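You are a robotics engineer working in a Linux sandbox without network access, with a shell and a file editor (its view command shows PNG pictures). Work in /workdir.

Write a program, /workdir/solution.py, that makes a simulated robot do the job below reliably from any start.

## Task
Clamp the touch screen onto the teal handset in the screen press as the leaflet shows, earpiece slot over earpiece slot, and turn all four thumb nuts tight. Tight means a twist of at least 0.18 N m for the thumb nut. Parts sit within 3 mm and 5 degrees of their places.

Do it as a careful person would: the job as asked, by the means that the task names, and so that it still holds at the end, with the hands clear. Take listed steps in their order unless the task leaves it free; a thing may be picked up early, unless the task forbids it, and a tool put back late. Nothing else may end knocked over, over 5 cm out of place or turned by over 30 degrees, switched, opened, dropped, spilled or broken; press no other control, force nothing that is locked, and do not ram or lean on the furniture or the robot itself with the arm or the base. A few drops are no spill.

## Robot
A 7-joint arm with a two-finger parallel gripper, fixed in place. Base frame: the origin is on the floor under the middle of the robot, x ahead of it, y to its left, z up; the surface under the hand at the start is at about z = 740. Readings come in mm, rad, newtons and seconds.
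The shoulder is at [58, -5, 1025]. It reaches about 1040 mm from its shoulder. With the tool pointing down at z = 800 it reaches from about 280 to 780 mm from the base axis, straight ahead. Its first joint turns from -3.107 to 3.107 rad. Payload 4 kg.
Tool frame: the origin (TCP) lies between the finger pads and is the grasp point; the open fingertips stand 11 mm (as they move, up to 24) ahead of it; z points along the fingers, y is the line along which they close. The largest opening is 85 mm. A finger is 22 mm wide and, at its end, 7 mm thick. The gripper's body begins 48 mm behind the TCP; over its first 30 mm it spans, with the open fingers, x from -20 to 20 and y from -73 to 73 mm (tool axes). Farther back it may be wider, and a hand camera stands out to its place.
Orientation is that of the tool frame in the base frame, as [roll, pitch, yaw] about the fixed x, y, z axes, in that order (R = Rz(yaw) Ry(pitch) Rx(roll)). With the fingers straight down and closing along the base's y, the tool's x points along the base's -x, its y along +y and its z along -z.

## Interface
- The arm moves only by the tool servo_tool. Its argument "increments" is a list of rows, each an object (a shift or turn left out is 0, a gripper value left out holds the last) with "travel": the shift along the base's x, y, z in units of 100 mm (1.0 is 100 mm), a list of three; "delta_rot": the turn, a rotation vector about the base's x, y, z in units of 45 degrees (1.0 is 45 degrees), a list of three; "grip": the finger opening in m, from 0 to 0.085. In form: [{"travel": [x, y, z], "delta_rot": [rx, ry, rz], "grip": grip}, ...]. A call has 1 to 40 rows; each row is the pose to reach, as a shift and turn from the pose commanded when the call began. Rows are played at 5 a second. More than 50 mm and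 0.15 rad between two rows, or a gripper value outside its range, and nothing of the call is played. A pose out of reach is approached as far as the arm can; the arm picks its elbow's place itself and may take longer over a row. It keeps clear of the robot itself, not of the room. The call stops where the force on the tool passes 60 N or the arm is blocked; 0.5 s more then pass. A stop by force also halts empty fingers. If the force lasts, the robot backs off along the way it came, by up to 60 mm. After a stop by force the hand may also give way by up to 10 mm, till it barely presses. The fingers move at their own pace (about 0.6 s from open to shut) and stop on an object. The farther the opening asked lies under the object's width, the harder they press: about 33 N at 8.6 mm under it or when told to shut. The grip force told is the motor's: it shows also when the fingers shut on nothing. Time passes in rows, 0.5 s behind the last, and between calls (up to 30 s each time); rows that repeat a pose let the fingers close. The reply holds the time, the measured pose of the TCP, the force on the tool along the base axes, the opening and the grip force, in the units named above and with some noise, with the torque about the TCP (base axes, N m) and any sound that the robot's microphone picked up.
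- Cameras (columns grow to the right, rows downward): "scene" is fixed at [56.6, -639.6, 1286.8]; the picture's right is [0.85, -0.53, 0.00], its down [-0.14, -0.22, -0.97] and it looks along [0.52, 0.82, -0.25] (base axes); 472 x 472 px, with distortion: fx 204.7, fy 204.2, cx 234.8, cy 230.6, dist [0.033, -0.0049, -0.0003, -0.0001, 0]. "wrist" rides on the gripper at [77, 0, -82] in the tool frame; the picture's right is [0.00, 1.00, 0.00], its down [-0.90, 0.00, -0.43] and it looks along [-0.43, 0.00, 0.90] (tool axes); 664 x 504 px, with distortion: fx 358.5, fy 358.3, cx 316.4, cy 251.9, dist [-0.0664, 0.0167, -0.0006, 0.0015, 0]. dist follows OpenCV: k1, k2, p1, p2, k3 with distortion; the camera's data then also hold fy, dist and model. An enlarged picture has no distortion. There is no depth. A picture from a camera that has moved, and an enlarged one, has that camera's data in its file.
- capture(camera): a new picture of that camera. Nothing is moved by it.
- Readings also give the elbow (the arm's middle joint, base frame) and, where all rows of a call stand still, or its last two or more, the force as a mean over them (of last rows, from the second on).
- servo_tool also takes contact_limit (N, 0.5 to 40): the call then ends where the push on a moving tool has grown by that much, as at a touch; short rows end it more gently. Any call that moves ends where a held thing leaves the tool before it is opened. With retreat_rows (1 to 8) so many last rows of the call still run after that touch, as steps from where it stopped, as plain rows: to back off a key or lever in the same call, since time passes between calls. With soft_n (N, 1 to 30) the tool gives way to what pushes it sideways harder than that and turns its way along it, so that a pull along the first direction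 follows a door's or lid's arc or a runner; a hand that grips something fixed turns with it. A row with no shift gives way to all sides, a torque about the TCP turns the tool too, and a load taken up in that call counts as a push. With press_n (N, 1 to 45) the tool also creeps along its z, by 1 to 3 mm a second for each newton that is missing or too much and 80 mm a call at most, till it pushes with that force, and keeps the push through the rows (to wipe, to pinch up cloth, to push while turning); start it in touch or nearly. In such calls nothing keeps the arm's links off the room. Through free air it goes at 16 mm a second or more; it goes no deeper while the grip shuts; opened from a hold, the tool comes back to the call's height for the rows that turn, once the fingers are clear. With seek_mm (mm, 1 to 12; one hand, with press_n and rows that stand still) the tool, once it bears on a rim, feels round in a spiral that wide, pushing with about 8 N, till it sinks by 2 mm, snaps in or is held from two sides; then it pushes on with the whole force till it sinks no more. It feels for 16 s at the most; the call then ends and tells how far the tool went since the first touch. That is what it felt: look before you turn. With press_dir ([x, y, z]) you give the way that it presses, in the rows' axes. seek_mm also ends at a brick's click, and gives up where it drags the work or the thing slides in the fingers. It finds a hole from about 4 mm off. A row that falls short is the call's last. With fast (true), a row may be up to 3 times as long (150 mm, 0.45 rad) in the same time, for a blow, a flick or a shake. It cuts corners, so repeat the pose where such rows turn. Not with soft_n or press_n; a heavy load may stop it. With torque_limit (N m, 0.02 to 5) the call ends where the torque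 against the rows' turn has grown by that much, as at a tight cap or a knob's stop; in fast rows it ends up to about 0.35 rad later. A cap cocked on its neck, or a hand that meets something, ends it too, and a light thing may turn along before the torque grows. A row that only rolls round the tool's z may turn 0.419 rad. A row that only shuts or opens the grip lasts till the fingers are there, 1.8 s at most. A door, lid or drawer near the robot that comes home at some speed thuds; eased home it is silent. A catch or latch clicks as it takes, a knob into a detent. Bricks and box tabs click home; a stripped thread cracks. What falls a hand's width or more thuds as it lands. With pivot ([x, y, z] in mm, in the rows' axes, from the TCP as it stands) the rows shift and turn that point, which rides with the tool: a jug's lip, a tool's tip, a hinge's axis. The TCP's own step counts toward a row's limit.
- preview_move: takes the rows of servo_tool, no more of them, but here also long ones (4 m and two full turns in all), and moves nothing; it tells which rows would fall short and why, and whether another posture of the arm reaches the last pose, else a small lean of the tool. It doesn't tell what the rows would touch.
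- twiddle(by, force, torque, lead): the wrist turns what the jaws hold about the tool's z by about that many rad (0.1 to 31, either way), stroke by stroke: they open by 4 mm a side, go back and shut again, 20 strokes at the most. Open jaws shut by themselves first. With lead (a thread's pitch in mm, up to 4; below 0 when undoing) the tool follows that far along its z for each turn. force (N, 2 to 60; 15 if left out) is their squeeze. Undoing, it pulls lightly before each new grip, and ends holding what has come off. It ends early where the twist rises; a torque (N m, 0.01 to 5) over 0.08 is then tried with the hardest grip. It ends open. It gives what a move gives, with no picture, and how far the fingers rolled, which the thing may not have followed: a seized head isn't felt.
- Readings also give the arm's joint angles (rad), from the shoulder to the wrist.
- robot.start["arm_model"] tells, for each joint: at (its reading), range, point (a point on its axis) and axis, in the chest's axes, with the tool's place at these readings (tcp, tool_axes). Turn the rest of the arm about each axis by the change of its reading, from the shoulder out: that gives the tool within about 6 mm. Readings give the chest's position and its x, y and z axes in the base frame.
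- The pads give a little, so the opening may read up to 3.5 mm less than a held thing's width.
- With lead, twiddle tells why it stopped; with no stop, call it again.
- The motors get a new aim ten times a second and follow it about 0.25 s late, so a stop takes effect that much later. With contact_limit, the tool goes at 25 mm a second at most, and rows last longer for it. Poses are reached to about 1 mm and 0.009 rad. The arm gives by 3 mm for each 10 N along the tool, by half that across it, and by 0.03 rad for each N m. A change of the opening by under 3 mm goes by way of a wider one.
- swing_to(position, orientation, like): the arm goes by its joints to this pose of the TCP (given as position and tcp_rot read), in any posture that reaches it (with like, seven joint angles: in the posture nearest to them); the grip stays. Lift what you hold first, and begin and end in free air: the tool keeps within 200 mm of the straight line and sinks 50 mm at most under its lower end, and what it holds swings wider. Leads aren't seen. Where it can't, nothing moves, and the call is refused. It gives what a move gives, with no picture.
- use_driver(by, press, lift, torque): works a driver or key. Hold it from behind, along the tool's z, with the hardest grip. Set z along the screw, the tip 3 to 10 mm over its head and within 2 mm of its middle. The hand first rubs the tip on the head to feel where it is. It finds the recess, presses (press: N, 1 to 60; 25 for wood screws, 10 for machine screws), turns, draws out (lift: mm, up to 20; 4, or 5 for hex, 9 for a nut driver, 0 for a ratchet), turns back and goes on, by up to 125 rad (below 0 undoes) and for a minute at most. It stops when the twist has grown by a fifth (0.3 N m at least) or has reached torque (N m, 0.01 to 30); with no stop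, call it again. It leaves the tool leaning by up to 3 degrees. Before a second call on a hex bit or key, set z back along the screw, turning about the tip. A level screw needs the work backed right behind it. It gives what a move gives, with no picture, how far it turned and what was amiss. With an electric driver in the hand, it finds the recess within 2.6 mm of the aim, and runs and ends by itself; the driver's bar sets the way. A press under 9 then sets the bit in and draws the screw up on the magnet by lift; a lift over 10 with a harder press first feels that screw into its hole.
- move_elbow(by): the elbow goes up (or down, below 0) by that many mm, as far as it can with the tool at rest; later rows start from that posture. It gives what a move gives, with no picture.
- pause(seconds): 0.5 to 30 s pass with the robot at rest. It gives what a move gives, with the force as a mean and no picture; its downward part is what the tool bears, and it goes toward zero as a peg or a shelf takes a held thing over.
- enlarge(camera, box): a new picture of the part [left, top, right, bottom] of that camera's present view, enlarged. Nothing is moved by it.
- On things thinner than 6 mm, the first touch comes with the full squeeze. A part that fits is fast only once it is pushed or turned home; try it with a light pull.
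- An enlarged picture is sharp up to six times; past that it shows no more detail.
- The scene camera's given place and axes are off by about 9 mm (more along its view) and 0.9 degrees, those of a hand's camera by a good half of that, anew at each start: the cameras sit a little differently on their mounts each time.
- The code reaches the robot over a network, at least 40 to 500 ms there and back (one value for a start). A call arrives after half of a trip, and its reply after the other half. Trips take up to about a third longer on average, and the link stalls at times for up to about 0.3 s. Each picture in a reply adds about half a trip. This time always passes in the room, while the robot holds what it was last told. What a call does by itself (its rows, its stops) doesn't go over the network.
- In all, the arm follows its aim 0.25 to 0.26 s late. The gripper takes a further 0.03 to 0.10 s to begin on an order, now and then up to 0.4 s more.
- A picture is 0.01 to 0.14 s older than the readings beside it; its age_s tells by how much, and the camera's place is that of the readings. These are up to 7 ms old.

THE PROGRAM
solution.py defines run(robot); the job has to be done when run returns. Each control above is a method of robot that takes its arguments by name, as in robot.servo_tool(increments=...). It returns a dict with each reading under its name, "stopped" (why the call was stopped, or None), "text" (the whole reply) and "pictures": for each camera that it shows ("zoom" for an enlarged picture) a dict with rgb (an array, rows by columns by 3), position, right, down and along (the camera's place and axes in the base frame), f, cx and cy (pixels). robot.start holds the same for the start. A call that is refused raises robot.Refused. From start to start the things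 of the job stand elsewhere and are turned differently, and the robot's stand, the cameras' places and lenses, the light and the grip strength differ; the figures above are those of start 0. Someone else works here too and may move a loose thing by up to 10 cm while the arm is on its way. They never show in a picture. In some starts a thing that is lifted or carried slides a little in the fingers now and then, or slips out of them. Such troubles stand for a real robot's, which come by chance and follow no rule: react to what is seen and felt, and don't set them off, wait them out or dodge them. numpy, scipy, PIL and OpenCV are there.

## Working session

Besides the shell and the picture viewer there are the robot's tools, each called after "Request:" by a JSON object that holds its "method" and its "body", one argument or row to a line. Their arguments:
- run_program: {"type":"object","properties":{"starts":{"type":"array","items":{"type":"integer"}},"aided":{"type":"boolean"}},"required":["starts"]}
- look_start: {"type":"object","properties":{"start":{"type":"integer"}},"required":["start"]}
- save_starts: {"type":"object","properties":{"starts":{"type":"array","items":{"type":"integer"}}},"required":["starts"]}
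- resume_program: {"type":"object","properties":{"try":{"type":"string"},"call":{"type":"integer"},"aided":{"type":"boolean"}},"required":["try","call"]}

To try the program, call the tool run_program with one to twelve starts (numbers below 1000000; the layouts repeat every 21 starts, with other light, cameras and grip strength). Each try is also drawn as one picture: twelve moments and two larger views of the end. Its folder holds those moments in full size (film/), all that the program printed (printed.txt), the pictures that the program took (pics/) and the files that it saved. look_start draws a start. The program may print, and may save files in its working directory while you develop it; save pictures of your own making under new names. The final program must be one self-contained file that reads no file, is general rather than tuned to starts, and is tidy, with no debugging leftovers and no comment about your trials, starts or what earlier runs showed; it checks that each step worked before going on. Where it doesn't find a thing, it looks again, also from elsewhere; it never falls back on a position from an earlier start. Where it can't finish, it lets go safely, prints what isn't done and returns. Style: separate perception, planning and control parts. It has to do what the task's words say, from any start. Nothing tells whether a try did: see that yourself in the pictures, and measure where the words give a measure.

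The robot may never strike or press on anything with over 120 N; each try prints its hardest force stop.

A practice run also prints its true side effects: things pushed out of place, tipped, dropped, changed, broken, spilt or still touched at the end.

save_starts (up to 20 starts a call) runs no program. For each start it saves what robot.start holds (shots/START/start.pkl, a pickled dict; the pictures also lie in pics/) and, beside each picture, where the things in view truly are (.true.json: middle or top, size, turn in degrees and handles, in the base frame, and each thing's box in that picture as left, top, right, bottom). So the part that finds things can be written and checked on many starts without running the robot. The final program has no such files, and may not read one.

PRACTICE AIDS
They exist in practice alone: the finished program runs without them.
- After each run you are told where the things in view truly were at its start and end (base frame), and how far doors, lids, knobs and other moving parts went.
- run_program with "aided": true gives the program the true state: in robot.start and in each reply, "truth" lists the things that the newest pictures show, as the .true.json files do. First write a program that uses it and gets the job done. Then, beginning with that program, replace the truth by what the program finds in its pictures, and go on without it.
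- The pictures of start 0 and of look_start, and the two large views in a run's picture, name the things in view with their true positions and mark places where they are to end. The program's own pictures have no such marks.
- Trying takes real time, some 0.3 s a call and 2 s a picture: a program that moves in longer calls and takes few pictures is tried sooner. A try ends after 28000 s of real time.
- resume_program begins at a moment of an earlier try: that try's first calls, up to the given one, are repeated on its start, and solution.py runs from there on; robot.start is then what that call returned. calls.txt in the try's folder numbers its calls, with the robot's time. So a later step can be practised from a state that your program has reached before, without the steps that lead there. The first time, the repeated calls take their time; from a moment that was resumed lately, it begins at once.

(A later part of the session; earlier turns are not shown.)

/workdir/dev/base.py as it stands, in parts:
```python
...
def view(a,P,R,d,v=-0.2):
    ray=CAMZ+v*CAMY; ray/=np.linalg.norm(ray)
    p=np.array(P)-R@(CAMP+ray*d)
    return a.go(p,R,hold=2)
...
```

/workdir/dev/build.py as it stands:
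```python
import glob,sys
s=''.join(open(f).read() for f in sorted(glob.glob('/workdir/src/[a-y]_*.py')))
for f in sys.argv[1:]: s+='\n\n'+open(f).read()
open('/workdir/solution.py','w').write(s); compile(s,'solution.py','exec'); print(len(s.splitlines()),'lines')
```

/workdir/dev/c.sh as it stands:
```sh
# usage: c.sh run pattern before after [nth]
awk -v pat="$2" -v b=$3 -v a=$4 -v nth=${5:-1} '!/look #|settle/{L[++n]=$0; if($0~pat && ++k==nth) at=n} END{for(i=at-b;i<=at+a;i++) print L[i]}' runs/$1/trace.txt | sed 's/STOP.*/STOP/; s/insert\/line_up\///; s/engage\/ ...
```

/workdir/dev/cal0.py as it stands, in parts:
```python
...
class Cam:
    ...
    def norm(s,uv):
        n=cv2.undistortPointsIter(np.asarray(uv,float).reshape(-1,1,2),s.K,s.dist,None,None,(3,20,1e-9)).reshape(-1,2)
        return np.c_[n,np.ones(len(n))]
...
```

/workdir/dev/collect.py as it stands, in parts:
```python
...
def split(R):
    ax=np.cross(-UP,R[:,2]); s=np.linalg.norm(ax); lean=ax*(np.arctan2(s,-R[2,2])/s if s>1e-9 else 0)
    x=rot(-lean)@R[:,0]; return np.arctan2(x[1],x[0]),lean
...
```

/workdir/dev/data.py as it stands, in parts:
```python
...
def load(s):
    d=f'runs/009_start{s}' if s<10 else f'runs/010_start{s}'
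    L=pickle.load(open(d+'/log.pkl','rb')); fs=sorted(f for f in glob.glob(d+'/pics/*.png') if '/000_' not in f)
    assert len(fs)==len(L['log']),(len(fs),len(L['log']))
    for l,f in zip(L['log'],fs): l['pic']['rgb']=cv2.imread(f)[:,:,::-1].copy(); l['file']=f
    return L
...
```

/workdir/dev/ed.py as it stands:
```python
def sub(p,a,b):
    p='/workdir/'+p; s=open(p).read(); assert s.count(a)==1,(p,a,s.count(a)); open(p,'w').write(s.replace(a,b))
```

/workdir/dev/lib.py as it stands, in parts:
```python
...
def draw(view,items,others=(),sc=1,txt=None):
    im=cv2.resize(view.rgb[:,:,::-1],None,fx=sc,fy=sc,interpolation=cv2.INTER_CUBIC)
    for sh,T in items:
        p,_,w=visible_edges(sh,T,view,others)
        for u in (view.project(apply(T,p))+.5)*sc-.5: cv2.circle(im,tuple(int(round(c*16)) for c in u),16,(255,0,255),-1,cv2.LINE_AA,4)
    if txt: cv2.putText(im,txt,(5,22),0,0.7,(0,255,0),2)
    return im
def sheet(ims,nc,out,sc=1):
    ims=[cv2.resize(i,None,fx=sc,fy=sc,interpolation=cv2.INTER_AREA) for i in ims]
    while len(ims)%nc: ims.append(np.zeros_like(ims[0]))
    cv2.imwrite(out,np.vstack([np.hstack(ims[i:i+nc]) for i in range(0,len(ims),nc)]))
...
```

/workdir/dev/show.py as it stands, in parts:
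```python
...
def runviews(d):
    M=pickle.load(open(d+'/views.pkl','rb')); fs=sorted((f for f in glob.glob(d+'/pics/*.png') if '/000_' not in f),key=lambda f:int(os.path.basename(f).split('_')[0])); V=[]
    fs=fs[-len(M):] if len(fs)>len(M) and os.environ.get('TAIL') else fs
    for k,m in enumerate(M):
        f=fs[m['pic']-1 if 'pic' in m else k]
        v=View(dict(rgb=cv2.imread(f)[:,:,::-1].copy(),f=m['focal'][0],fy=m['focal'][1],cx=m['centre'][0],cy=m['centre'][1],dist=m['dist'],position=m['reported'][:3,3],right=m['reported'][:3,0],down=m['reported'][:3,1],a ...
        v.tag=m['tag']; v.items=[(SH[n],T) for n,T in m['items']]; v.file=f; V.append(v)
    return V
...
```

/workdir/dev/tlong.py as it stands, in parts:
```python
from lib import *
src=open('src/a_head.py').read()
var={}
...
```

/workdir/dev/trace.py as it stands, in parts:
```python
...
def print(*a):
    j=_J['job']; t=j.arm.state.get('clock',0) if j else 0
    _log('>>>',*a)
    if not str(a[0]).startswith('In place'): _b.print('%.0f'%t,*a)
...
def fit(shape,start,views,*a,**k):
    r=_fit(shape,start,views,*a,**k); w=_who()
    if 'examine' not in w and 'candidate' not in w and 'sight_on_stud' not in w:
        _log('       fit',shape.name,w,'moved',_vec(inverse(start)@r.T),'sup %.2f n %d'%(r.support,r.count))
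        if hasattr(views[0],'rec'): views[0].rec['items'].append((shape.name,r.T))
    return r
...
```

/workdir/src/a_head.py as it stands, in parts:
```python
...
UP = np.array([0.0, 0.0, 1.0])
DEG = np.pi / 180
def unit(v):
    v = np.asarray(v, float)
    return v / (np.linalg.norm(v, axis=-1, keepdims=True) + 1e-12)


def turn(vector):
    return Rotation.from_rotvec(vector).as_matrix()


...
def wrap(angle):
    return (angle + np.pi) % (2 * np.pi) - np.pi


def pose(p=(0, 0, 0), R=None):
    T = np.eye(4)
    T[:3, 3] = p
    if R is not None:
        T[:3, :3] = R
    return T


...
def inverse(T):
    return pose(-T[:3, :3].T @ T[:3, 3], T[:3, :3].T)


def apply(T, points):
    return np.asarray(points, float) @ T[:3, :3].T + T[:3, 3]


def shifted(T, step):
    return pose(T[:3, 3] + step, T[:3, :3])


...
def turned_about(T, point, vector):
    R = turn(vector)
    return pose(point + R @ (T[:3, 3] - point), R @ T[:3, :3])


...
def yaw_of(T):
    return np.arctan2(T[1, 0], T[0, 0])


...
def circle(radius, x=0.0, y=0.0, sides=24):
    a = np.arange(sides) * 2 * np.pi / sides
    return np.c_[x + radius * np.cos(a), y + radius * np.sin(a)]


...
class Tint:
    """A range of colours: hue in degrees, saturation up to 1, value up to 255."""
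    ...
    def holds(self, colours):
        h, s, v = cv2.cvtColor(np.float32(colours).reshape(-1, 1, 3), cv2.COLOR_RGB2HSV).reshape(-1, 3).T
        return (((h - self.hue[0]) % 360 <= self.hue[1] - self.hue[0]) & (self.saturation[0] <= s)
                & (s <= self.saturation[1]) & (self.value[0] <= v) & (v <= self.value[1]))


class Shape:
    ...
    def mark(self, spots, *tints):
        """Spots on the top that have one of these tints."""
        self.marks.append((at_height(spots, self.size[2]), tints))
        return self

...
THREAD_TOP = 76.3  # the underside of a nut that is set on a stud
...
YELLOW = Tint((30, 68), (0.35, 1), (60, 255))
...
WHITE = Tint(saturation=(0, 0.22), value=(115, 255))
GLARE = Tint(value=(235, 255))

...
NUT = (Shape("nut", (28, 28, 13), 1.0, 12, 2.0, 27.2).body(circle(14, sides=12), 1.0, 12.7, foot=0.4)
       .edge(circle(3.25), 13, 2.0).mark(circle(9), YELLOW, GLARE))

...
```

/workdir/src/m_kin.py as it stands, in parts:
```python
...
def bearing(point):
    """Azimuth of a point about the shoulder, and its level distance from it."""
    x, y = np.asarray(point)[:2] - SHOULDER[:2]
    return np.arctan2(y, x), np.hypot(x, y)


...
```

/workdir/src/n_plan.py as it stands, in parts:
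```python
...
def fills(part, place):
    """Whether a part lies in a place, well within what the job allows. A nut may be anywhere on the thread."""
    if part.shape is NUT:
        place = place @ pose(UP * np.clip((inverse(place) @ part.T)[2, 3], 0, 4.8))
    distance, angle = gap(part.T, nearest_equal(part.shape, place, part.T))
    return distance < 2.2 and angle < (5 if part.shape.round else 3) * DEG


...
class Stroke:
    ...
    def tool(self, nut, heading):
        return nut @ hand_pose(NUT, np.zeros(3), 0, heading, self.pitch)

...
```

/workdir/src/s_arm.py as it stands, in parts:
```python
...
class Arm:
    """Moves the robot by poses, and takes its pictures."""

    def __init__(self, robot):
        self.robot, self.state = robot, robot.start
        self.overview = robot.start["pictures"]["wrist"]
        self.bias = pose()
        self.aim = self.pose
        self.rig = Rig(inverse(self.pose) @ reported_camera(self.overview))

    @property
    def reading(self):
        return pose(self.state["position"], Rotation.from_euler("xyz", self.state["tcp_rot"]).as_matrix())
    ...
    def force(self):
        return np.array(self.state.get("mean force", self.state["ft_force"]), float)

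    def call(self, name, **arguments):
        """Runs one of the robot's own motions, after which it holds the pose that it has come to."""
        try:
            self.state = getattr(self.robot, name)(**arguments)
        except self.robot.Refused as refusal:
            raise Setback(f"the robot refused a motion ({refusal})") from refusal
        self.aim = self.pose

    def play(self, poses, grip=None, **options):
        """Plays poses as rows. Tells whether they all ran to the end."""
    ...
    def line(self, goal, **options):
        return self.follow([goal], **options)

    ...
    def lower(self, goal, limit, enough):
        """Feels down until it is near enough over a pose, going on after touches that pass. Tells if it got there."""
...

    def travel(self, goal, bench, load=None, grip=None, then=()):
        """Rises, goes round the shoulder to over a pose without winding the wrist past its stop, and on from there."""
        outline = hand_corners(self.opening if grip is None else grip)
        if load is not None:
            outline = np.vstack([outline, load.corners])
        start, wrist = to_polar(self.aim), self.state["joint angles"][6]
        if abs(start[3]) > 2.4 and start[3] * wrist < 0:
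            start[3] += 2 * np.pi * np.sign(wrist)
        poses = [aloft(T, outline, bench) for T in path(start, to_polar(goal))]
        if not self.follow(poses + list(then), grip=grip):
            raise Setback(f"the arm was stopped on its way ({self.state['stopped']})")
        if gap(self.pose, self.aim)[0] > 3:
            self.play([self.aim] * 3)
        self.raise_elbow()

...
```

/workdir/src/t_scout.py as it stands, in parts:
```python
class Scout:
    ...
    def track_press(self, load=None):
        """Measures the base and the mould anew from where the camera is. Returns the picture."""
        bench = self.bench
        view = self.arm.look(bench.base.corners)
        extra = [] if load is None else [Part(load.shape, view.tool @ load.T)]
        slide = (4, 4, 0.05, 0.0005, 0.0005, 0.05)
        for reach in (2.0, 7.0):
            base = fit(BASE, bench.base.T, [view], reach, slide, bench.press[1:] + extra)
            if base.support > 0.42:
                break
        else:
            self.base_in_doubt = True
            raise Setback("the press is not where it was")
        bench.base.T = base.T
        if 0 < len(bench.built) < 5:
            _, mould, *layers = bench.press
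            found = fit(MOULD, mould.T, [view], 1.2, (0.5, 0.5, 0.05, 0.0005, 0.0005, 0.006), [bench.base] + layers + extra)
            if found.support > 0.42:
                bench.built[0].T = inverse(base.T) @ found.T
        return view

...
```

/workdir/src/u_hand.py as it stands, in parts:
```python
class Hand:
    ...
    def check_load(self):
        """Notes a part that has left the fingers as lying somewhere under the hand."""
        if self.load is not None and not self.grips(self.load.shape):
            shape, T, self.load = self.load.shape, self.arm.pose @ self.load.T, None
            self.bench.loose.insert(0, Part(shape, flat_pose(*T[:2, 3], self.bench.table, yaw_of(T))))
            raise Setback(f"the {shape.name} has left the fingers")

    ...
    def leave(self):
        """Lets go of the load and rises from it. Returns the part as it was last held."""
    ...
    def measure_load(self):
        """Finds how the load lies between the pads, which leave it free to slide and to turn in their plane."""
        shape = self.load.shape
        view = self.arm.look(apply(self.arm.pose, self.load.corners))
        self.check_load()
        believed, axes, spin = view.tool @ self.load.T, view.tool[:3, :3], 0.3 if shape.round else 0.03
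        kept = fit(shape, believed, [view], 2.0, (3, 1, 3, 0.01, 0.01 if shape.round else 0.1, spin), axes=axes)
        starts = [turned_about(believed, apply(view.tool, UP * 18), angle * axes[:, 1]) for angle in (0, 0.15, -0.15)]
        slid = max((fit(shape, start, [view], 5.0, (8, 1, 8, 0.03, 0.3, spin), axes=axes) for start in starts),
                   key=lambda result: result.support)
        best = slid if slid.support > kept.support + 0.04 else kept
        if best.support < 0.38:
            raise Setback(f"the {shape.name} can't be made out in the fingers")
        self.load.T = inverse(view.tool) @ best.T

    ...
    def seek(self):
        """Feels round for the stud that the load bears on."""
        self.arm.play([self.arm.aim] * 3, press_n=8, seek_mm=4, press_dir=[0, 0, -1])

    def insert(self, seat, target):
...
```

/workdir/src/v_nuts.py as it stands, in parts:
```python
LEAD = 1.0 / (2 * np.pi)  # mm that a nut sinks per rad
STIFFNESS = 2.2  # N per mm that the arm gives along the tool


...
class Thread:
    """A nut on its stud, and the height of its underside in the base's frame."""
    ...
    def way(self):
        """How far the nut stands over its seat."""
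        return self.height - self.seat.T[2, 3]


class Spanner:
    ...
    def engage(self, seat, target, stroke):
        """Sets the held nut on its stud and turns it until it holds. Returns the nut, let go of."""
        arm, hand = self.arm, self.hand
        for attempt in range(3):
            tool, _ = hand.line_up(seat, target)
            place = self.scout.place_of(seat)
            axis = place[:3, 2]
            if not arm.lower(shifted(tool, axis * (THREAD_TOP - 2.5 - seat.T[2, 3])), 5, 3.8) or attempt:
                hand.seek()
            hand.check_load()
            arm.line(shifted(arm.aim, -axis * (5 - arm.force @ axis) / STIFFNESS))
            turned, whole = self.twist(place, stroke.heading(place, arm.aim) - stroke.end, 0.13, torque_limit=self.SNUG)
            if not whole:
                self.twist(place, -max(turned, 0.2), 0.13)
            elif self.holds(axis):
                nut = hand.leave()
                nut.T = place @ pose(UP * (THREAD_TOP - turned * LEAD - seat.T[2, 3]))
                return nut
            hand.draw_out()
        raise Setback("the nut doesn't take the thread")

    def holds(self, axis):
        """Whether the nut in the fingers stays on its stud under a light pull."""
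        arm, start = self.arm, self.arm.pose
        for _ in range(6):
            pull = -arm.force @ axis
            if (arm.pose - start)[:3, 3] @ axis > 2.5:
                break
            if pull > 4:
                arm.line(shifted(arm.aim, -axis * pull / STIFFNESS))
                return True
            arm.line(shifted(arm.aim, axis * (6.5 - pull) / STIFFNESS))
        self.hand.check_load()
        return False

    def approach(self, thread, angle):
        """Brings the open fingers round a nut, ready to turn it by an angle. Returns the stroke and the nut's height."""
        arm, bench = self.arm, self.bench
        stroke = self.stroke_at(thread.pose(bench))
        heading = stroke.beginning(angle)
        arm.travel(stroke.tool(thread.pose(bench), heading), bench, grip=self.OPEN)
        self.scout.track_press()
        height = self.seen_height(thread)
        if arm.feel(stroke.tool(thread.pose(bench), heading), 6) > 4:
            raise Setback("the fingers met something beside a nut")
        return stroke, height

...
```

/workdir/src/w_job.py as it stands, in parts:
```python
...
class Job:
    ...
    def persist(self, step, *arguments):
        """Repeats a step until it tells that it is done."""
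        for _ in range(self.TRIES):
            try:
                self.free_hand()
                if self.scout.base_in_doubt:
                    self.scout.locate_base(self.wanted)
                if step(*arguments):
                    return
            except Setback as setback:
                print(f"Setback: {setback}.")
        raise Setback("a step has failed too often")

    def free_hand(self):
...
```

```bash
cd /workdir; export OMP_NUM_THREADS=1; cat > dev/t1.py <<'E'
from show import *
import re
for d in ['runs/017_start%d'%s for s in (0,2,7)]+sorted(glob.glob('runs/021_*')):
    S=pickle.load(open(d+'/states.pkl','rb')); B=[np.array(s['base']) for s in S.values() if s['base']]
    L=[l for l in open(d+'/trace.txt') if '/twist' in l]
    F=np.array([np.array(re.search(r'F \[(.*?)\]',l).group(1).split(),float) for l in L]); lat=np.hypot(F[:,0],F[:,1])
    print(d,'base',B[0][:2,3],'dist %.0f'%bearing(B[0][:3,3])[1],'moved',(inverse(B[0])@B[-1])[:2,3],'%.1f'%(wrap(yaw_of(B[-1])-yaw_of(B[0]))/DEG),'lat pct',np.percentile(lat,[50,80,95,100]),'Fz',np.percentile(F[:,2],[0,50,100]),len(L))
E
python3 dev/t1.py; W=140 sh dev/c.sh 021_start1 "=== state .* tighten" 0 42 5
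```

```text
runs/017_start0 base [585.98 354.02] dist 634 moved [-2.17  1.12] 0.6 lat pct [1.07 3.02 4.24 5.44] Fz [-2.5  0.1  7.1] 90
runs/017_start2 base [387.82 456.91] dist 562 moved [1.33 0.67] -0.8 lat pct [1.02 3.58 4.9  5.89] Fz [-2.4   0.05 11.  ] 84
runs/017_start7 base [463.72 482.74] dist 629 moved [-0.05  0.9 ] -0.3 lat pct [1.17 2.6  3.57 5.39] Fz [-1.8  0.1  7.9] 90
runs/021_start1 base [326.99 583.76] dist 642 moved [ 0.87 -0.5 ] -0.3 lat pct [1.27 3.35 4.54 5.32] Fz [-1.7   0.25  5.9 ] 72
runs/021_start11 base [553.88 438.53] dist 660 moved [ 1.8 -0.3] -1.5 lat pct [1.66 3.71 5.01 6.37] Fz [-2.6  0.   4.2] 97
runs/021_start14 base [716.3  211.42] dist 690 moved [-0.15  0.91] 0.1 lat pct [ 6.71 10.49 12.38 13.  ] Fz [4.8  5.45 6.1 ] 2
runs/021_start3 base [425.51 530.29] dist 644 moved [-0.12 -0.12] 0.0 lat pct [1.45 3.53 4.67 5.47] Fz [-1.4  0.1  5. ] 72
runs/021_start4 base [344.17 442.27] dist 526 moved [-2.17  0.21] 0.3 lat pct [1.71 3.82 5.94 7.84] Fz [-1.1  0.3  4.8] 74
runs/021_start8 base [440.59 417.09] dist 565 moved [-2.01 -1.31] 0.4 lat pct [ 2.2   4.25  6.52 10.79] Fz [-2.6  0.3  3.4] 74
=== state 625 tighten
 626 1088.3 run_down/approach/travel r20 [267.02 613.61 872.96] y-171 F [ 0.5 0.5 -0.1] Mz -0.01 w 37.4 gf 0.1 
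 fit base run_down/approach/track_press moved [ 0.07 -0.93 0. 0. 0. -0.01] sup 0.38 n 247
 fit base run_down/approach/track_press moved [ 0.08 -0.82 0.01 0. 0. 0.02] sup 0.38 n 246
>>> Setback: the press is not where it was.
 628 1090.0 free_hand/rise/travel r2 [266.92 612.99 875.29] y-172 F [ 0.8 -0.2 0.8] Mz -0.01 w 37.4 gf 0.2 
 629 1094.8 inspect/views_from/travel r20 [252.78 566.32 925.61] y65 F [0.8 0. 0.3] Mz -0.01 w 85.2 gf 0.0 
 631 1096.8 inspect/views_from/travel r4 [360.58 515.4 926.74] y66 F [ 0.3 -0.1 0.2] Mz 0.02 w 85.2 gf 0.0 
 examine base at [326.5 583.42 739.32] yaw -152.5 tilt 0.2 moved [ 0.06 -0.01 0.1 ] sup 0.67 lik 0.71
=== state 632 tighten
 633 1102.7 run_down/approach/travel r20 [268.8 613.51 873.14] y-172 F [ 0.1 0.4 -0.4] Mz 0.0 w 37.9 gf 0.0 
 fit base run_down/approach/track_press moved [ 0.34 -0.71 0.01 0. 0. -0.01] sup 0.40 n 250
 fit base run_down/approach/track_press moved [ 0.34 -0.62 0.01 0. 0. 0.02] sup 0.40 n 250
>>> Setback: the press is not where it was.
 635 1104.4 free_hand/rise/travel r2 [269.12 612.71 874.16] y-171 F [0.2 0.4 0.1] Mz -0.03 w 37.9 gf 0.1 
 636 1109.1 inspect/views_from/travel r20 [252.23 567.02 924.98] y65 F [-0.5 0. -0.2] Mz 0.01 w 85.0 gf 0.1 
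 638 1111.3 inspect/views_from/travel r5 [363.83 517.49 926.87] y65 F [-0.9 0.1 0. ] Mz 0.03 w 85.0 gf 0.0 
 639 1112.6 inspect/views_from/travel r3 [363.33 517.79 926.97] y65 F [ 0.09 0.12 -0.22] Mz 0.02 w 85.0 gf 0.2 
 examine base at [326.47 583.45 739.21] yaw -152.6 tilt 0.3 moved [-0.04 0.02 -0.1 ] sup 0.68 lik 0.74
=== state 640 tighten
 641 1118.7 run_down/approach/travel r20 [266.15 612.36 873.41] y-171 F [ 0.3 -1.3 0.7] Mz 0.01 w 38.3 gf 0.0 
 fit base run_down/approach/track_press moved [-0.28 -0.92 0.01 0. -0. 0.56] sup 0.37 n 246
 fit base run_down/approach/track_press moved [-0.31 -0.89 0.01 0. -0. 0.54] sup 0.37 n 247
>>> Setback: the press is not where it was.
 643 1120.2 free_hand/rise/travel r1 [266.11 611.64 873.73] y-171 F [-0.5 -0.2 0.3] Mz 0.02 w 38.3 gf 0.1 
 644 1125.0 inspect/views_from/travel r20 [252.5 567.33 925.76] y65 F [ 0.7 -0.1 0.2] Mz 0.02 w 84.8 gf 0.1 
 646 1127.1 inspect/views_from/travel r5 [362.32 516.26 925.35] y65 F [ 0.6 0.8 -0.7] Mz -0.02 w 84.8 gf 0.0 
 examine base at [326.52 583.39 739.3 ] yaw -152.6 tilt 0.4 moved [ 0.04 -0.07 0.09] sup 0.66 lik 0.72
=== state 647 tighten
 648 1133.2 run_down/approach/travel r20 [267.5 612.67 874.08] y-171 F [-0.4 -0.3 -0.6] Mz -0.02 w 38.5 gf 0.1 
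 fit base run_down/approach/track_press moved [ 0.54 -1.07 0. 0. 0. 0.05] sup 0.40 n 251
 fit base run_down/approach/track_press moved [ 0.47 -1.11 -0. 0. 0. 0.21] sup 0.39 n 251
>>> Setback: the press is not where it was.
 650 1134.7 free_hand/rise/travel r1 [266.36 611.68 874.69] y-171 F [ 0.06 -0.21 -0.15] Mz 0.03 w 38.5 gf 0.0 
 651 1139.5 inspect/views_from/travel r20 [253.47 566.76 924.31] y65 F [0.5 0.4 0.9] Mz 0.0 w 85.2 gf 0.0 
 653 1141.6 inspect/views_from/travel r4 [362.3 516.15 925.61] y65 F [ 0.4 -0.5 0.3] Mz -0.03 w 85.2 gf 0.1 
 examine base at [326.45 583.38 739.31] yaw -152.6 tilt 0.3 moved [-0.06 -0.01 0.01] sup 0.67 lik 0.71
=== state 654 tighten
 655 1147.5 run_down/approach/travel r20 [268.18 614.18 874.17] y-171 F [ 0. -1.1 -0.7] Mz -0.02 w 37.9 gf 0.1 
 fit base run_down/approach/track_press moved [ 0.38 -0.73 0. 0. 0. -0.02] sup 0.39 n 250
 fit base run_down/approach/track_press moved [ 0.39 -0.5 0.01 0. 0. 0.02] sup 0.39 n 250
>>> Setback: the press is not where it was.
 657 1149.0 free_hand/rise/travel r1 [267.9 613.09 874.18] y-171 F [ 0.2 0. -0.2] Mz -0.02 w 37.9 gf 0.0 
```

```bash
cd /workdir; export OMP_NUM_THREADS=1; grep -B5 "made out" runs/021_start4/trace.txt | sed 's/  */ /g' | cut -c1-150; grep -h "fit base.*track_press" runs/021_*/trace.txt runs/017_*/trace.txt | sed 's/.*sup //' | awk '{printf "%.2f\n", int($1*25)/25}' | sort | uniq -c
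```

```text
 tightened nut 3 by 2.40 height 70.34 False
 846 1613.3 tighten/approach/travel r18 [379.13 390.42 868.44] y119 F [-0.6 -0.3 -0.1] Mz -0.01 w 38.4 gf 0.1 
 847 look #176 tighten/approach/track_press
 fit base tighten/approach/track_press moved [ 0.01 0.59 -0.02 0. 0. -0.11] sup 0.68 n 110
 848 look #177 approach/seen_height/sight_on_stud
>>> Setback: nut 4 can't be made out on its stud.
--
 tightened nut 1 by 1.44 height 70.11 True
 862 1640.2 tighten/approach/travel r13 [303.26 392.28 869.42] y127 F [-0.1 0.2 0.2] Mz 0.03 w 38.2 gf 0.1 
 863 look #180 tighten/approach/track_press
 fit base tighten/approach/track_press moved [-0.2 -2.2 0.01 -0. -0. -0.14] sup 0.59 n 141
 864 look #181 approach/seen_height/sight_on_stud
>>> Setback: nut 2 can't be made out on its stud.
      1 0.24
     10 0.36
     13 0.40
     16 0.44
     28 0.48
     59 0.52
     80 0.56
    124 0.60
     50 0.64
     39 0.68
     13 0.72
```

```bash
cd /workdir; export OMP_NUM_THREADS=1; cat > dev/t1.py <<'E'
from show import *
V=runviews('runs/021_start4'); W=runviews('runs/021_start1')
i=[k for k,v in enumerate(W) if 'run_down' in v.tag and 'track' in v.tag][6]
ims=[draw(v,v.items[:1],txt=v.tag) for v in [V[176],V[177],V[180],V[181],W[i],W[i+3]]]
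sheet(ims,3,'view/a.png',1)
E
python3 dev/t1.py
```

```text
(no output)
```

View /workdir/view/a.png

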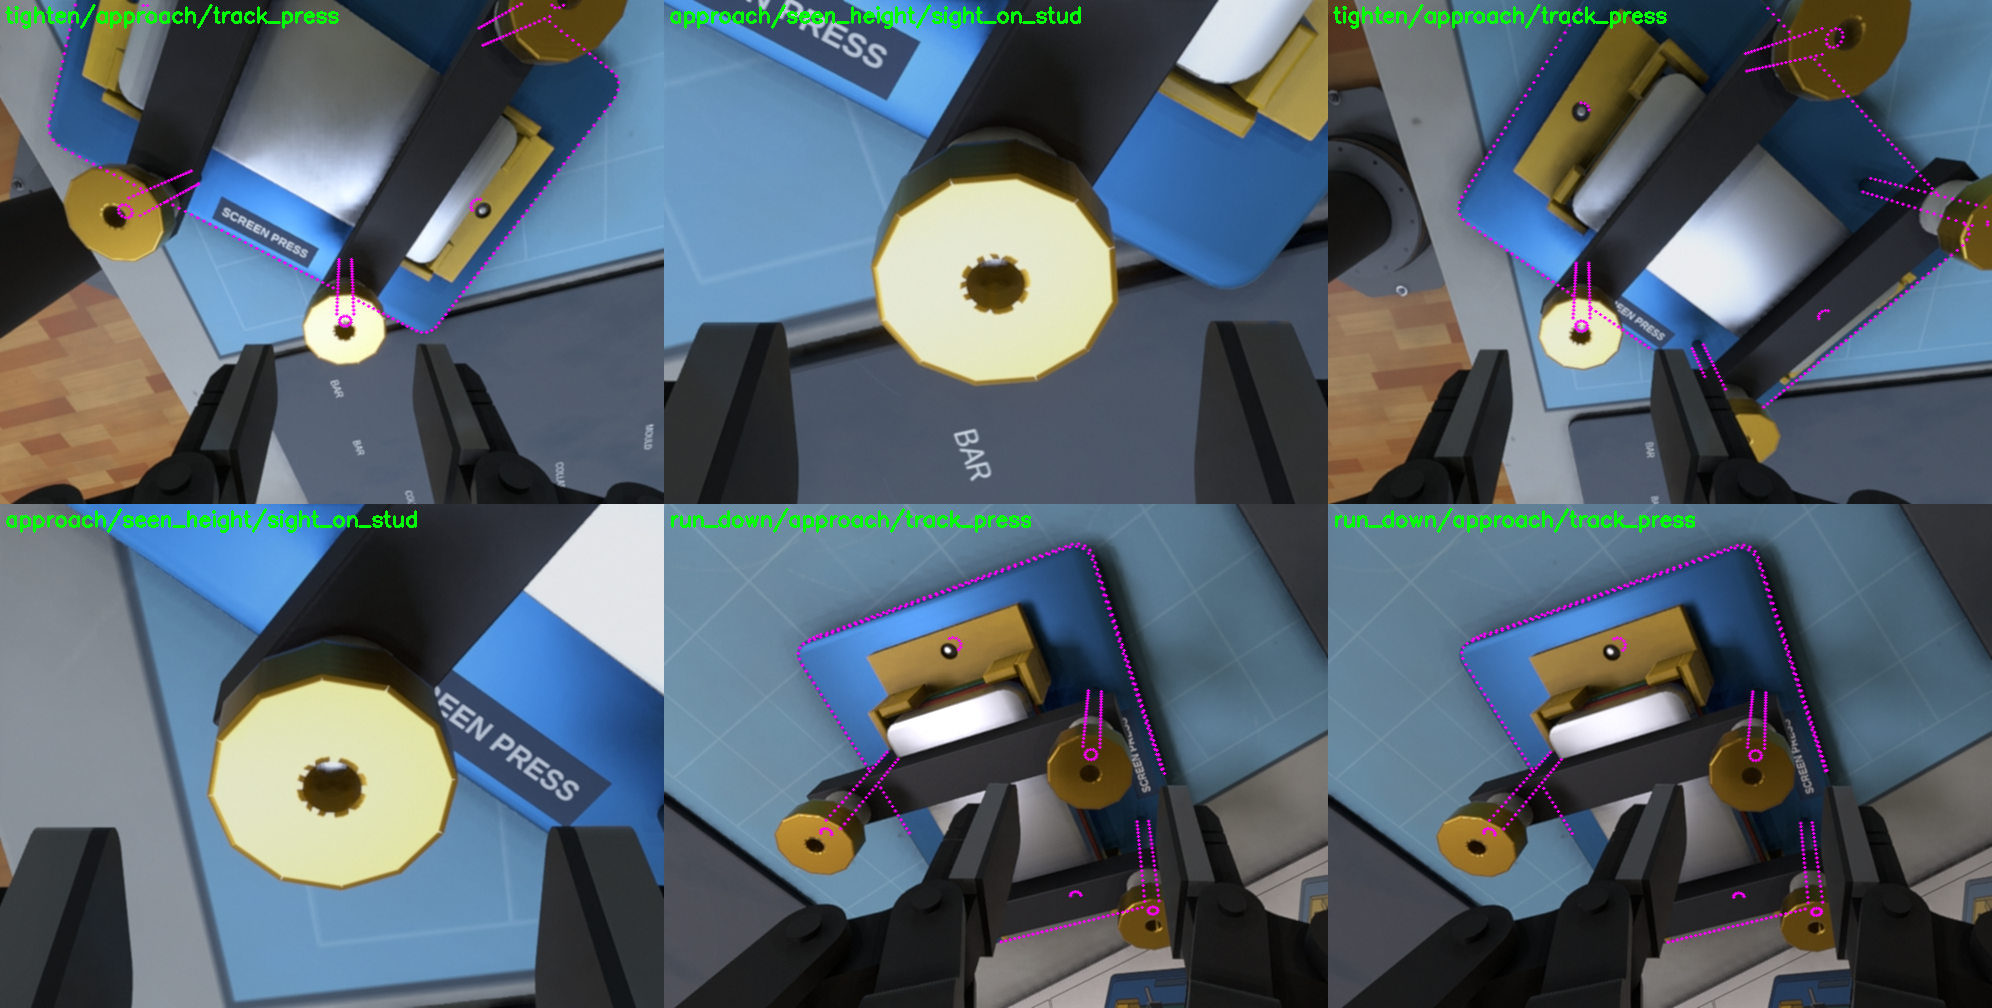

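```bash
cd /workdir; nproc; export OMP_NUM_THREADS=1; cat > dev/t1.py <<'E'
from show import *
V=runviews('runs/021_start4')
for v,(x,y) in ((V[177],(330,220)),(V[181],(330,230))):
    print(v.rgb[y,x],cv2.cvtColor(np.float32(v.rgb[y:y+1,x:x+1]),cv2.COLOR_RGB2HSV))
E
python3 dev/t1.py; cd dev; cat ed.py; cat > e1.py <<'E'
from ed import sub
sub('src/a_head.py','''GLARE = Tint(value=(235, 255))''','''PALE_YELLOW = Tint((30, 85), (0.14, 1), (180, 255))
GLARE = Tint(value=(235, 255))''')
sub('src/a_head.py','mark(circle(9), YELLOW, GLARE))','mark(circle(9), YELLOW, PALE_YELLOW, GLARE))')
sub('src/n_plan.py','[2, 3], 0, 4.8))','[2, 3], -1, 6.5))')
sub('src/s_arm.py','''    """Moves the robot by poses, and takes its pictures."""
''','''    """Moves the robot by poses, and takes its pictures."""

    STIFFNESS = np.array([4.5, 4.5, 2.2])  # N per mm
''')
sub('src/s_arm.py','''    def travel(self, goal''','''    def bear(self, push, way):
        """Shifts the tool until it is pushed up so hard (N) and hardly sideways. Tells if that came within a way."""
        start = self.pose[2, 3]
        for _ in range(8):
            excess = self.force - UP * push
            if np.linalg.norm(excess) < 2 or abs(self.pose[2, 3] - start) > way:
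                break
            self.line(shifted(self.aim, excess / self.STIFFNESS))
        self.aim = self.pose
        return abs(self.pose[2, 3] - start) <= way and abs(self.force[2] - push) < 3

    def travel(self, goal''')
sub('src/t_scout.py','''            if base.support > 0.42:
                break
        else:
            self.base_in_doubt = True
            raise''','''            if base.support > (0.42 if reach < 3 else 0.32):
                break
        else:
            raise''')
sub('src/u_hand.py','''        believed, axes, spin = view.tool @ self.load.T, view.tool[:3, :3], 0.3 if shape.round else 0.03
        kept = fit(shape, believed, [view], 2.0, (3, 1, 3, 0.01, 0.01 if shape.round else 0.1, spin), axes=axes)
        starts = [turned_about(believed, apply(view.tool, UP * 18), angle * axes[:, 1]) for angle in (0, 0.15, -0.15)]
        slid = max((fit(shape, start, [view], 5.0, (8, 1, 8, 0.03, 0.3, spin), axes=axes) for start in starts),
                   key=lambda result: result.support)
''','''        believed, across = view.tool @ self.load.T, unit(view.tool[:3, 1] * (1, 1, 0))
        axes = np.c_[np.cross(across, UP), across, UP]
        drift, dip, spin = (0.4, 0.01, 0.3) if shape.round else (3.0, 0.1, 0.03)
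        kept = fit(shape, believed, [view], 2.0, (drift, 1, 3, 0.01, dip, spin), axes=axes)
        starts = [turned_about(believed, apply(view.tool, UP * 18), angle * across) for angle in (0, 0.15, -0.15)]
        slid = max((fit(shape, start, [view], 5.0, (2 * drift, 1, 8, 0.03, 0.3, spin), axes=axes) for start in starts),
                   key=lambda result: result.support)
''')
sub('src/u_hand.py','which leave it free to slide and to turn in their plane.','in whose plane it may slide down and turn.')
sub('src/u_hand.py','''        """Feels round for the stud that the load bears on."""
        self.arm.play([self.arm.aim] * 3, press_n=8, seek_mm=4, press_dir=[0, 0, -1])
''','''        """Feels round for the stud that the load bears on, and then eases off."""
        self.arm.play([self.arm.aim] * 3, press_n=8, seek_mm=4, press_dir=[0, 0, -1])
        self.arm.call("pause", seconds=0.5)
        self.arm.bear(3, 3.0)
''')
sub('src/v_nuts.py','''STIFFNESS = 2.2  # N per mm that the arm gives along the tool
''','')
sub('src/v_nuts.py','''            axis = place[:3, 2]
            if not arm.lower(shifted(tool, axis * (THREAD_TOP - 2.5 - seat.T[2, 3])), 5, 3.8) or attempt:
                hand.seek()
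            hand.check_load()
            arm.line(shifted(arm.aim, -axis * (5 - arm.force @ axis) / STIFFNESS))
''','''            if not arm.lower(shifted(tool, UP * (THREAD_TOP - 2.5 - seat.T[2, 3])), 5, 3.8) or attempt:
                hand.seek()
            arm.bear(5, 4.0)
            hand.check_load()
''')
sub('src/v_nuts.py','''            elif self.holds(axis):
                nut = hand.leave()
                nut.T = place @ pose(UP * (THREAD_TOP - turned * LEAD - seat.T[2, 3]))
''','''            elif arm.bear(-6, 2.5):
                arm.bear(0, 2.5)
                nut = hand.leave()
                self.scout.track_press()
                nut.T = Thread(seat, THREAD_TOP - turned * LEAD).pose(self.bench)
''')
sub('src/v_nuts.py','turns it until it holds. Returns','turns it until it stays under a light pull. Returns')
s=open('../src/v_nuts.py').read(); a=s.index('    def holds(self, axis)'); b=s.index('    def approach(')
open('../src/v_nuts.py','w').write(s[:a]+s[b:])
sub('src/w_job.py','''                print(f"Setback: {setback}.")
''','''                print(f"Setback: {setback}.")
            self.scout.base_in_doubt = self.scout.base_in_doubt or self.bench.base is not None
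''')
E
python3 e1.py; cd ..; python3 dev/build.py dev/trace.py; python3 -c "import solution"; rm -f trace.txt
```

```text
2
[229 232 204] [[[ 66.43   0.12 232.  ]]]
[226 229 183] [[[ 63.91   0.2  229.  ]]]
def sub(p,a,b):
    p='/workdir/'+p; s=open(p).read(); assert s.count(a)==1,(p,a,s.count(a)); open(p,'w').write(s.replace(a,b))
2005 lines
```

```bash
cd /workdir/dev; cat > e1.py <<'E'
from ed import sub
sub('src/a_head.py','GLARE = Tint(value=(235, 255))','GLARE = Tint(value=(215, 255))')
E
python3 e1.py; cd ..; python3 dev/build.py dev/trace.py; grep -n "STIFFNESS\|axis" src/v_nuts.py; python3 -m pyflakes solution.py 2>&1 | head
```

```text
2005 lines
39:        """Turns the hand clockwise about a nut's axis, by a pace (rad) a row. Returns how far, and if all the way."""
40:        start, axis = self.arm.aim, nut[:3, 2]
42:        poses = [shifted(turned_about(start, nut[:3, 3], -axis * a), -axis * a * lead)
46:        return angle * (half + 1) / count - turn_vector(self.arm.pose @ inverse(poses[half])) @ axis, whole
python3.13: No module named pyflakes
```

Request:
{"method": "run_program", "body": {
  "starts": [26,27,30,31,33,34,35,36,37,38,39,40]
}}

```text
start 26: the simulator could not run this start; take another

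start 27: the program ran to its end; ended at 2729 s after 1799 calls; force stops 0; side effects: none; picture: runs/022_start27/film.png
truly, at the start (base frame, mm): press base middle [426.0, 501.0, 779.0], turned 36.0 degrees; alignment mould middle [767.0, 88.0, 754.0], turned -144.0 degrees; glued teal handset middle [175.0, 589.0, 756.0], turned -49.0 degrees; touch screen middle [113.0, 534.0, 754.0], turned -49.0 degrees; silicone pad middle [299.0, 698.0, 756.0], turned -49.0 degrees; pressure plate middle [237.0, 644.0, 758.0], turned -49.0 degrees; clamp bar middle [595.0, 317.0, 751.0], turned -147.0 degrees; clamp bar middle [267.0, 380.0, 746.0], turned 41.0 degrees; nylon collar middle [334.0, 319.0, 744.0], turned 53.0 degrees; nylon collar middle [513.0, 307.0, 749.0], turned 105.0 degrees; nylon collar middle [512.0, 132.0, 749.0], turned 46.0 degrees; thumb nut middle [350.0, 195.0, 746.0], turned 104.0 degrees; thumb nut middle [464.0, 266.0, 749.0], turned -73.0 degrees; thumb nut middle [601.0, 147.0, 751.0], turned -164.0 degrees; thumb nut middle [595.0, 486.0, 746.0], turned 93.0 degrees; clamp parts board middle [598.0, 216.0, 742.0], turned -45.0 degrees
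truly, at the end (base frame, mm): press base middle [424.0, 501.0, 779.0], turned 36.0 degrees; alignment mould middle [424.0, 500.0, 770.0], turned -144.0 degrees; glued teal handset middle [424.0, 500.0, 767.0], turned 36.0 degrees; touch screen middle [425.0, 500.0, 772.0], turned 36.0 degrees; silicone pad middle [425.0, 500.0, 777.0], turned -144.0 degrees; pressure plate middle [424.0, 500.0, 785.0], turned -144.0 degrees; clamp bar middle [393.0, 478.0, 796.0], turned 36.0 degrees; clamp bar middle [454.0, 523.0, 796.0], turned 36.0 degrees; nylon collar middle [485.0, 481.0, 806.0], turned 26.0 degrees; nylon collar middle [424.0, 436.0, 806.0], turned 50.0 degrees; nylon collar middle [423.0, 565.0, 806.0], turned 136.0 degrees; nylon collar middle [362.0, 519.0, 806.0], turned 115.0 degrees; thumb nut middle [424.0, 436.0, 822.0], turned 1.0 degrees; thumb nut middle [363.0, 520.0, 822.0], turned 100.0 degrees; thumb nut middle [424.0, 565.0, 822.0], turned 98.0 degrees; thumb nut middle [606.0, 300.0, 758.0], turned 53.0 degrees
297 Setback: the plate has left the fingers.
311 The plate is not where it was expected; looking for it.
381 Setback: the fingers missed the bar.
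395 The bar is not where it was expected; looking for it.
858 Setback: the nut has left the fingers.
870 The nut is not where it was expected; looking for it.
896 The nut is not where it was expected; looking for it.
1229 Setback: the nut can't be found.
1396 Setback: the nut can't be found.
1554 Setback: the nut can't be found.
1721 Setback: the nut can't be found.
1882 Setback: the nut can't be found.
2041 Setback: the nut can't be found.
2208 Setback: the nut can't be found.
2381 Setback: the nut can't be found.
2548 Setback: the nut can't be found.
2716 Setback: the nut can't be found.
2716 Stopping: a step has failed too often.
2728 Not done: nut 4, tightening the nuts.

start 30: the simulator could not run this start; take another

start 31: the simulator could not run this start; take another

start 33: the simulator could not run this start; take another

start 34: the program ran to its end; ended at 1976 s after 1073 calls; force stops 0; side effects: none; picture: runs/022_start34/film.png
truly, at the start (base frame, mm): press base middle [423.0, 572.0, 779.0], turned -105.0 degrees; alignment mould middle [646.0, 405.0, 759.0], turned -45.0 degrees; glued teal handset middle [146.0, 682.0, 756.0], turned -38.0 degrees; touch screen middle [95.0, 617.0, 754.0], turned -38.0 degrees; silicone pad middle [247.0, 814.0, 756.0], turned -38.0 degrees; pressure plate middle [196.0, 748.0, 758.0], turned -38.0 degrees; clamp bar middle [548.0, 377.0, 751.0], turned -162.0 degrees; clamp bar middle [459.0, 265.0, 751.0], turned -20.0 degrees; nylon collar middle [384.0, 382.0, 744.0], turned 60.0 degrees; nylon collar middle [696.0, 218.0, 744.0], turned -100.0 degrees; nylon collar middle [342.0, 428.0, 744.0], turned -70.0 degrees; nylon collar middle [631.0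, 568.0, 744.0], turned -2.0 degrees; thumb nut middle [560.0, 135.0, 749.0], turned -135.0 degrees; thumb nut middle [569.0, 268.0, 751.0], turned 110.0 degrees; thumb nut middle [723.0, 299.0, 749.0], turned 141.0 degrees; thumb nut middle [455.0, 153.0, 746.0], turned -137.0 degrees
truly, at the end (base frame, mm): press base middle [421.0, 573.0, 779.0], turned -106.0 degrees; alignment mould middle [421.0, 574.0, 770.0], turned 74.0 degrees; glued teal handset middle [421.0, 574.0, 767.0], turned -106.0 degrees; touch screen middle [421.0, 573.0, 772.0], turned -106.0 degrees; silicone pad middle [421.0, 574.0, 776.0], turned 74.0 degrees; pressure plate middle [421.0, 574.0, 784.0], turned -106.0 degrees; clamp bar middle [432.0, 610.0, 795.0], turned 74.0 degrees; clamp bar middle [411.0, 537.0, 795.0], turned -106.0 degrees; nylon collar middle [361.0, 551.0, 806.0], turned -54.0 degrees; thumb nut middle [461.0, 522.0, 816.0], turned -146.0 degrees; thumb nut middle [361.0, 551.0, 817.0], turned -116.0 degrees; clamp parts board middle [562.0, 322.0, 742.0], turned -45.0 degrees; layer parts board middle [167.0, 710.0, 746.0], turned -38.0 degrees
truly, parts that move: phone mailer front wall turns from 90 (shut) to 0 (open) degrees: 0 at the start, 0 to 0 on the way, 0 at the end
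397 Setback: the bar has left the fingers.
411 The bar is not where it was expected; looking for it.
644 Setback: the fingers missed the collar.
664 The collar is not where it was expected; looking for it.
1976 The screen is clamped and all four nuts are tight.

start 35: the program ran to its end; ended at 2194 s after 1123 calls; force stops 0; side effects: none; picture: runs/022_start35/film.png
truly, at the start (base frame, mm): press base middle [717.0, 212.0, 779.0], turned -85.0 degrees; alignment mould middle [728.0, -94.0, 759.0], turned -90.0 degrees; glued teal handset middle [544.0, 491.0, 756.0], turned -94.0 degrees; touch screen middle [461.0, 497.0, 754.0], turned -94.0 degrees; silicone pad middle [709.0, 478.0, 756.0], turned -94.0 degrees; pressure plate middle [626.0, 485.0, 758.0], turned -94.0 degrees; clamp bar middle [525.0, 37.0, 751.0], turned 125.0 degrees; clamp bar middle [502.0, 231.0, 746.0], turned -164.0 degrees; nylon collar middle [652.0, -261.0, 744.0], turned -151.0 degrees; nylon collar middle [493.0, 125.0, 744.0], turned -34.0 degrees; nylon collar middle [764.0, 15.0, 744.0], turned -83.0 degrees; nylon collar middle [553.0, -211.0, 744.0], turned 81.0 degrees; thumb nut middle [458.0, -103.0, 751.0], turned -66.0 degrees; thumb nut middle [382.0, 92.0, 746.0], turned -103.0 degrees; thumb nut middle [645.0, 71.0, 746.0], turned 73.0 degrees; thumb nut middle [784.0, 69.0, 746.0], turned -44.0 degrees
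truly, at the end (base frame, mm): press base middle [716.0, 212.0, 779.0], turned -85.0 degrees; alignment mould middle [717.0, 212.0, 770.0], turned 95.0 degrees; touch screen middle [716.0, 212.0, 772.0], turned -85.0 degrees; silicone pad middle [717.0, 212.0, 776.0], turned -85.0 degrees; pressure plate middle [717.0, 213.0, 784.0], turned -85.0 degrees; clamp bar middle [713.0, 250.0, 795.0], turned 95.0 degrees; clamp bar middle [718.0, 174.0, 795.0], turned 95.0 degrees; nylon collar middle [667.0, 170.0, 806.0], turned 118.0 degrees; thumb nut middle [771.0, 178.0, 816.0], turned 19.0 degrees; thumb nut middle [765.0, 254.0, 816.0], turned 161.0 degrees; thumb nut middle [661.0, 246.0, 817.0], turned -180.0 degrees; thumb nut middle [667.0, 170.0, 817.0], turned 94.0 degrees; clamp parts board middle [575.0, -71.0, 742.0], turned -90.0 degrees; layer parts board middle [579.0, 488.0, 746.0], turned -94.0 degrees; leaflet middle [949.0, 209.0, 873.0], turned -96.0 degrees
767 Setback: the nut lies askew in the fingers.
814 Setback: the nut lies askew in the fingers.
857 Setback: the nut lies askew in the fingers.
906 Setback: the nut lies askew in the fingers.
951 Setback: the nut lies askew in the fingers.
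2194 The screen is clamped and all four nuts are tight.

start 36: the simulator could not run this start; take another

start 37: the simulator could not run this start; take another

start 38: the simulator could not run this start; take another

start 39: the simulator could not run this start; take another

start 40: the simulator could not run this start; take another
```

```bash
cd /workdir; ls -d runs/022_*; for d in runs/022_*; do echo $d $(ls $d | tr '\n' ' ') $(tail -1 $d/trace.txt 2>/dev/null); done; free -g; df -h /workdir | tail -1; du -sh runs
```

```text
runs/022_start26
runs/022_start27
runs/022_start30
runs/022_start31
runs/022_start33
runs/022_start34
runs/022_start35
runs/022_start36
runs/022_start37
runs/022_start38
runs/022_start39
runs/022_start40
runs/022_start26 pics printed.txt solution.py trace.txt 59 look #26 get_ready/survey/views_from
runs/022_start27 calls.txt film film.png pics printed.txt solution.py states.pkl trace.txt views.pkl cpu 239.170619043 wall 3547.976864337921 01:26
runs/022_start30 pics printed.txt solution.py trace.txt 59 look #26 get_ready/survey/views_from
runs/022_start31 pics printed.txt solution.py trace.txt 65 look #26 get_ready/survey/views_from
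runs/022_start33 pics printed.txt solution.py trace.txt 58 look #26 get_ready/survey/views_from
runs/022_start34 calls.txt film film.png pics printed.txt solution.py states.pkl trace.txt views.pkl cpu 162.47326859 wall 3297.9271986484528 01:22
runs/022_start35 calls.txt film film.png pics printed.txt solution.py states.pkl trace.txt views.pkl cpu 148.599288043 wall 3344.114469051361 01:23
runs/022_start36 pics printed.txt solution.py trace.txt 60 look #26 get_ready/survey/views_from
runs/022_start37 pics printed.txt solution.py trace.txt 66 look #26 get_ready/survey/views_from
runs/022_start38 pics printed.txt solution.py trace.txt 69 look #26 get_ready/survey/views_from
runs/022_start39 pics printed.txt solution.py trace.txt 62 look #26 get_ready/survey/views_from
runs/022_start40 pics printed.txt solution.py trace.txt 60 look #26 get_ready/survey/views_from
               total        used        free      shared  buff/cache   available
Mem:               3           0           3           0           0           3
Swap:              0           0           0
/dev/vda        252G  4.7G   77G   6% /
2.4G	runs
```

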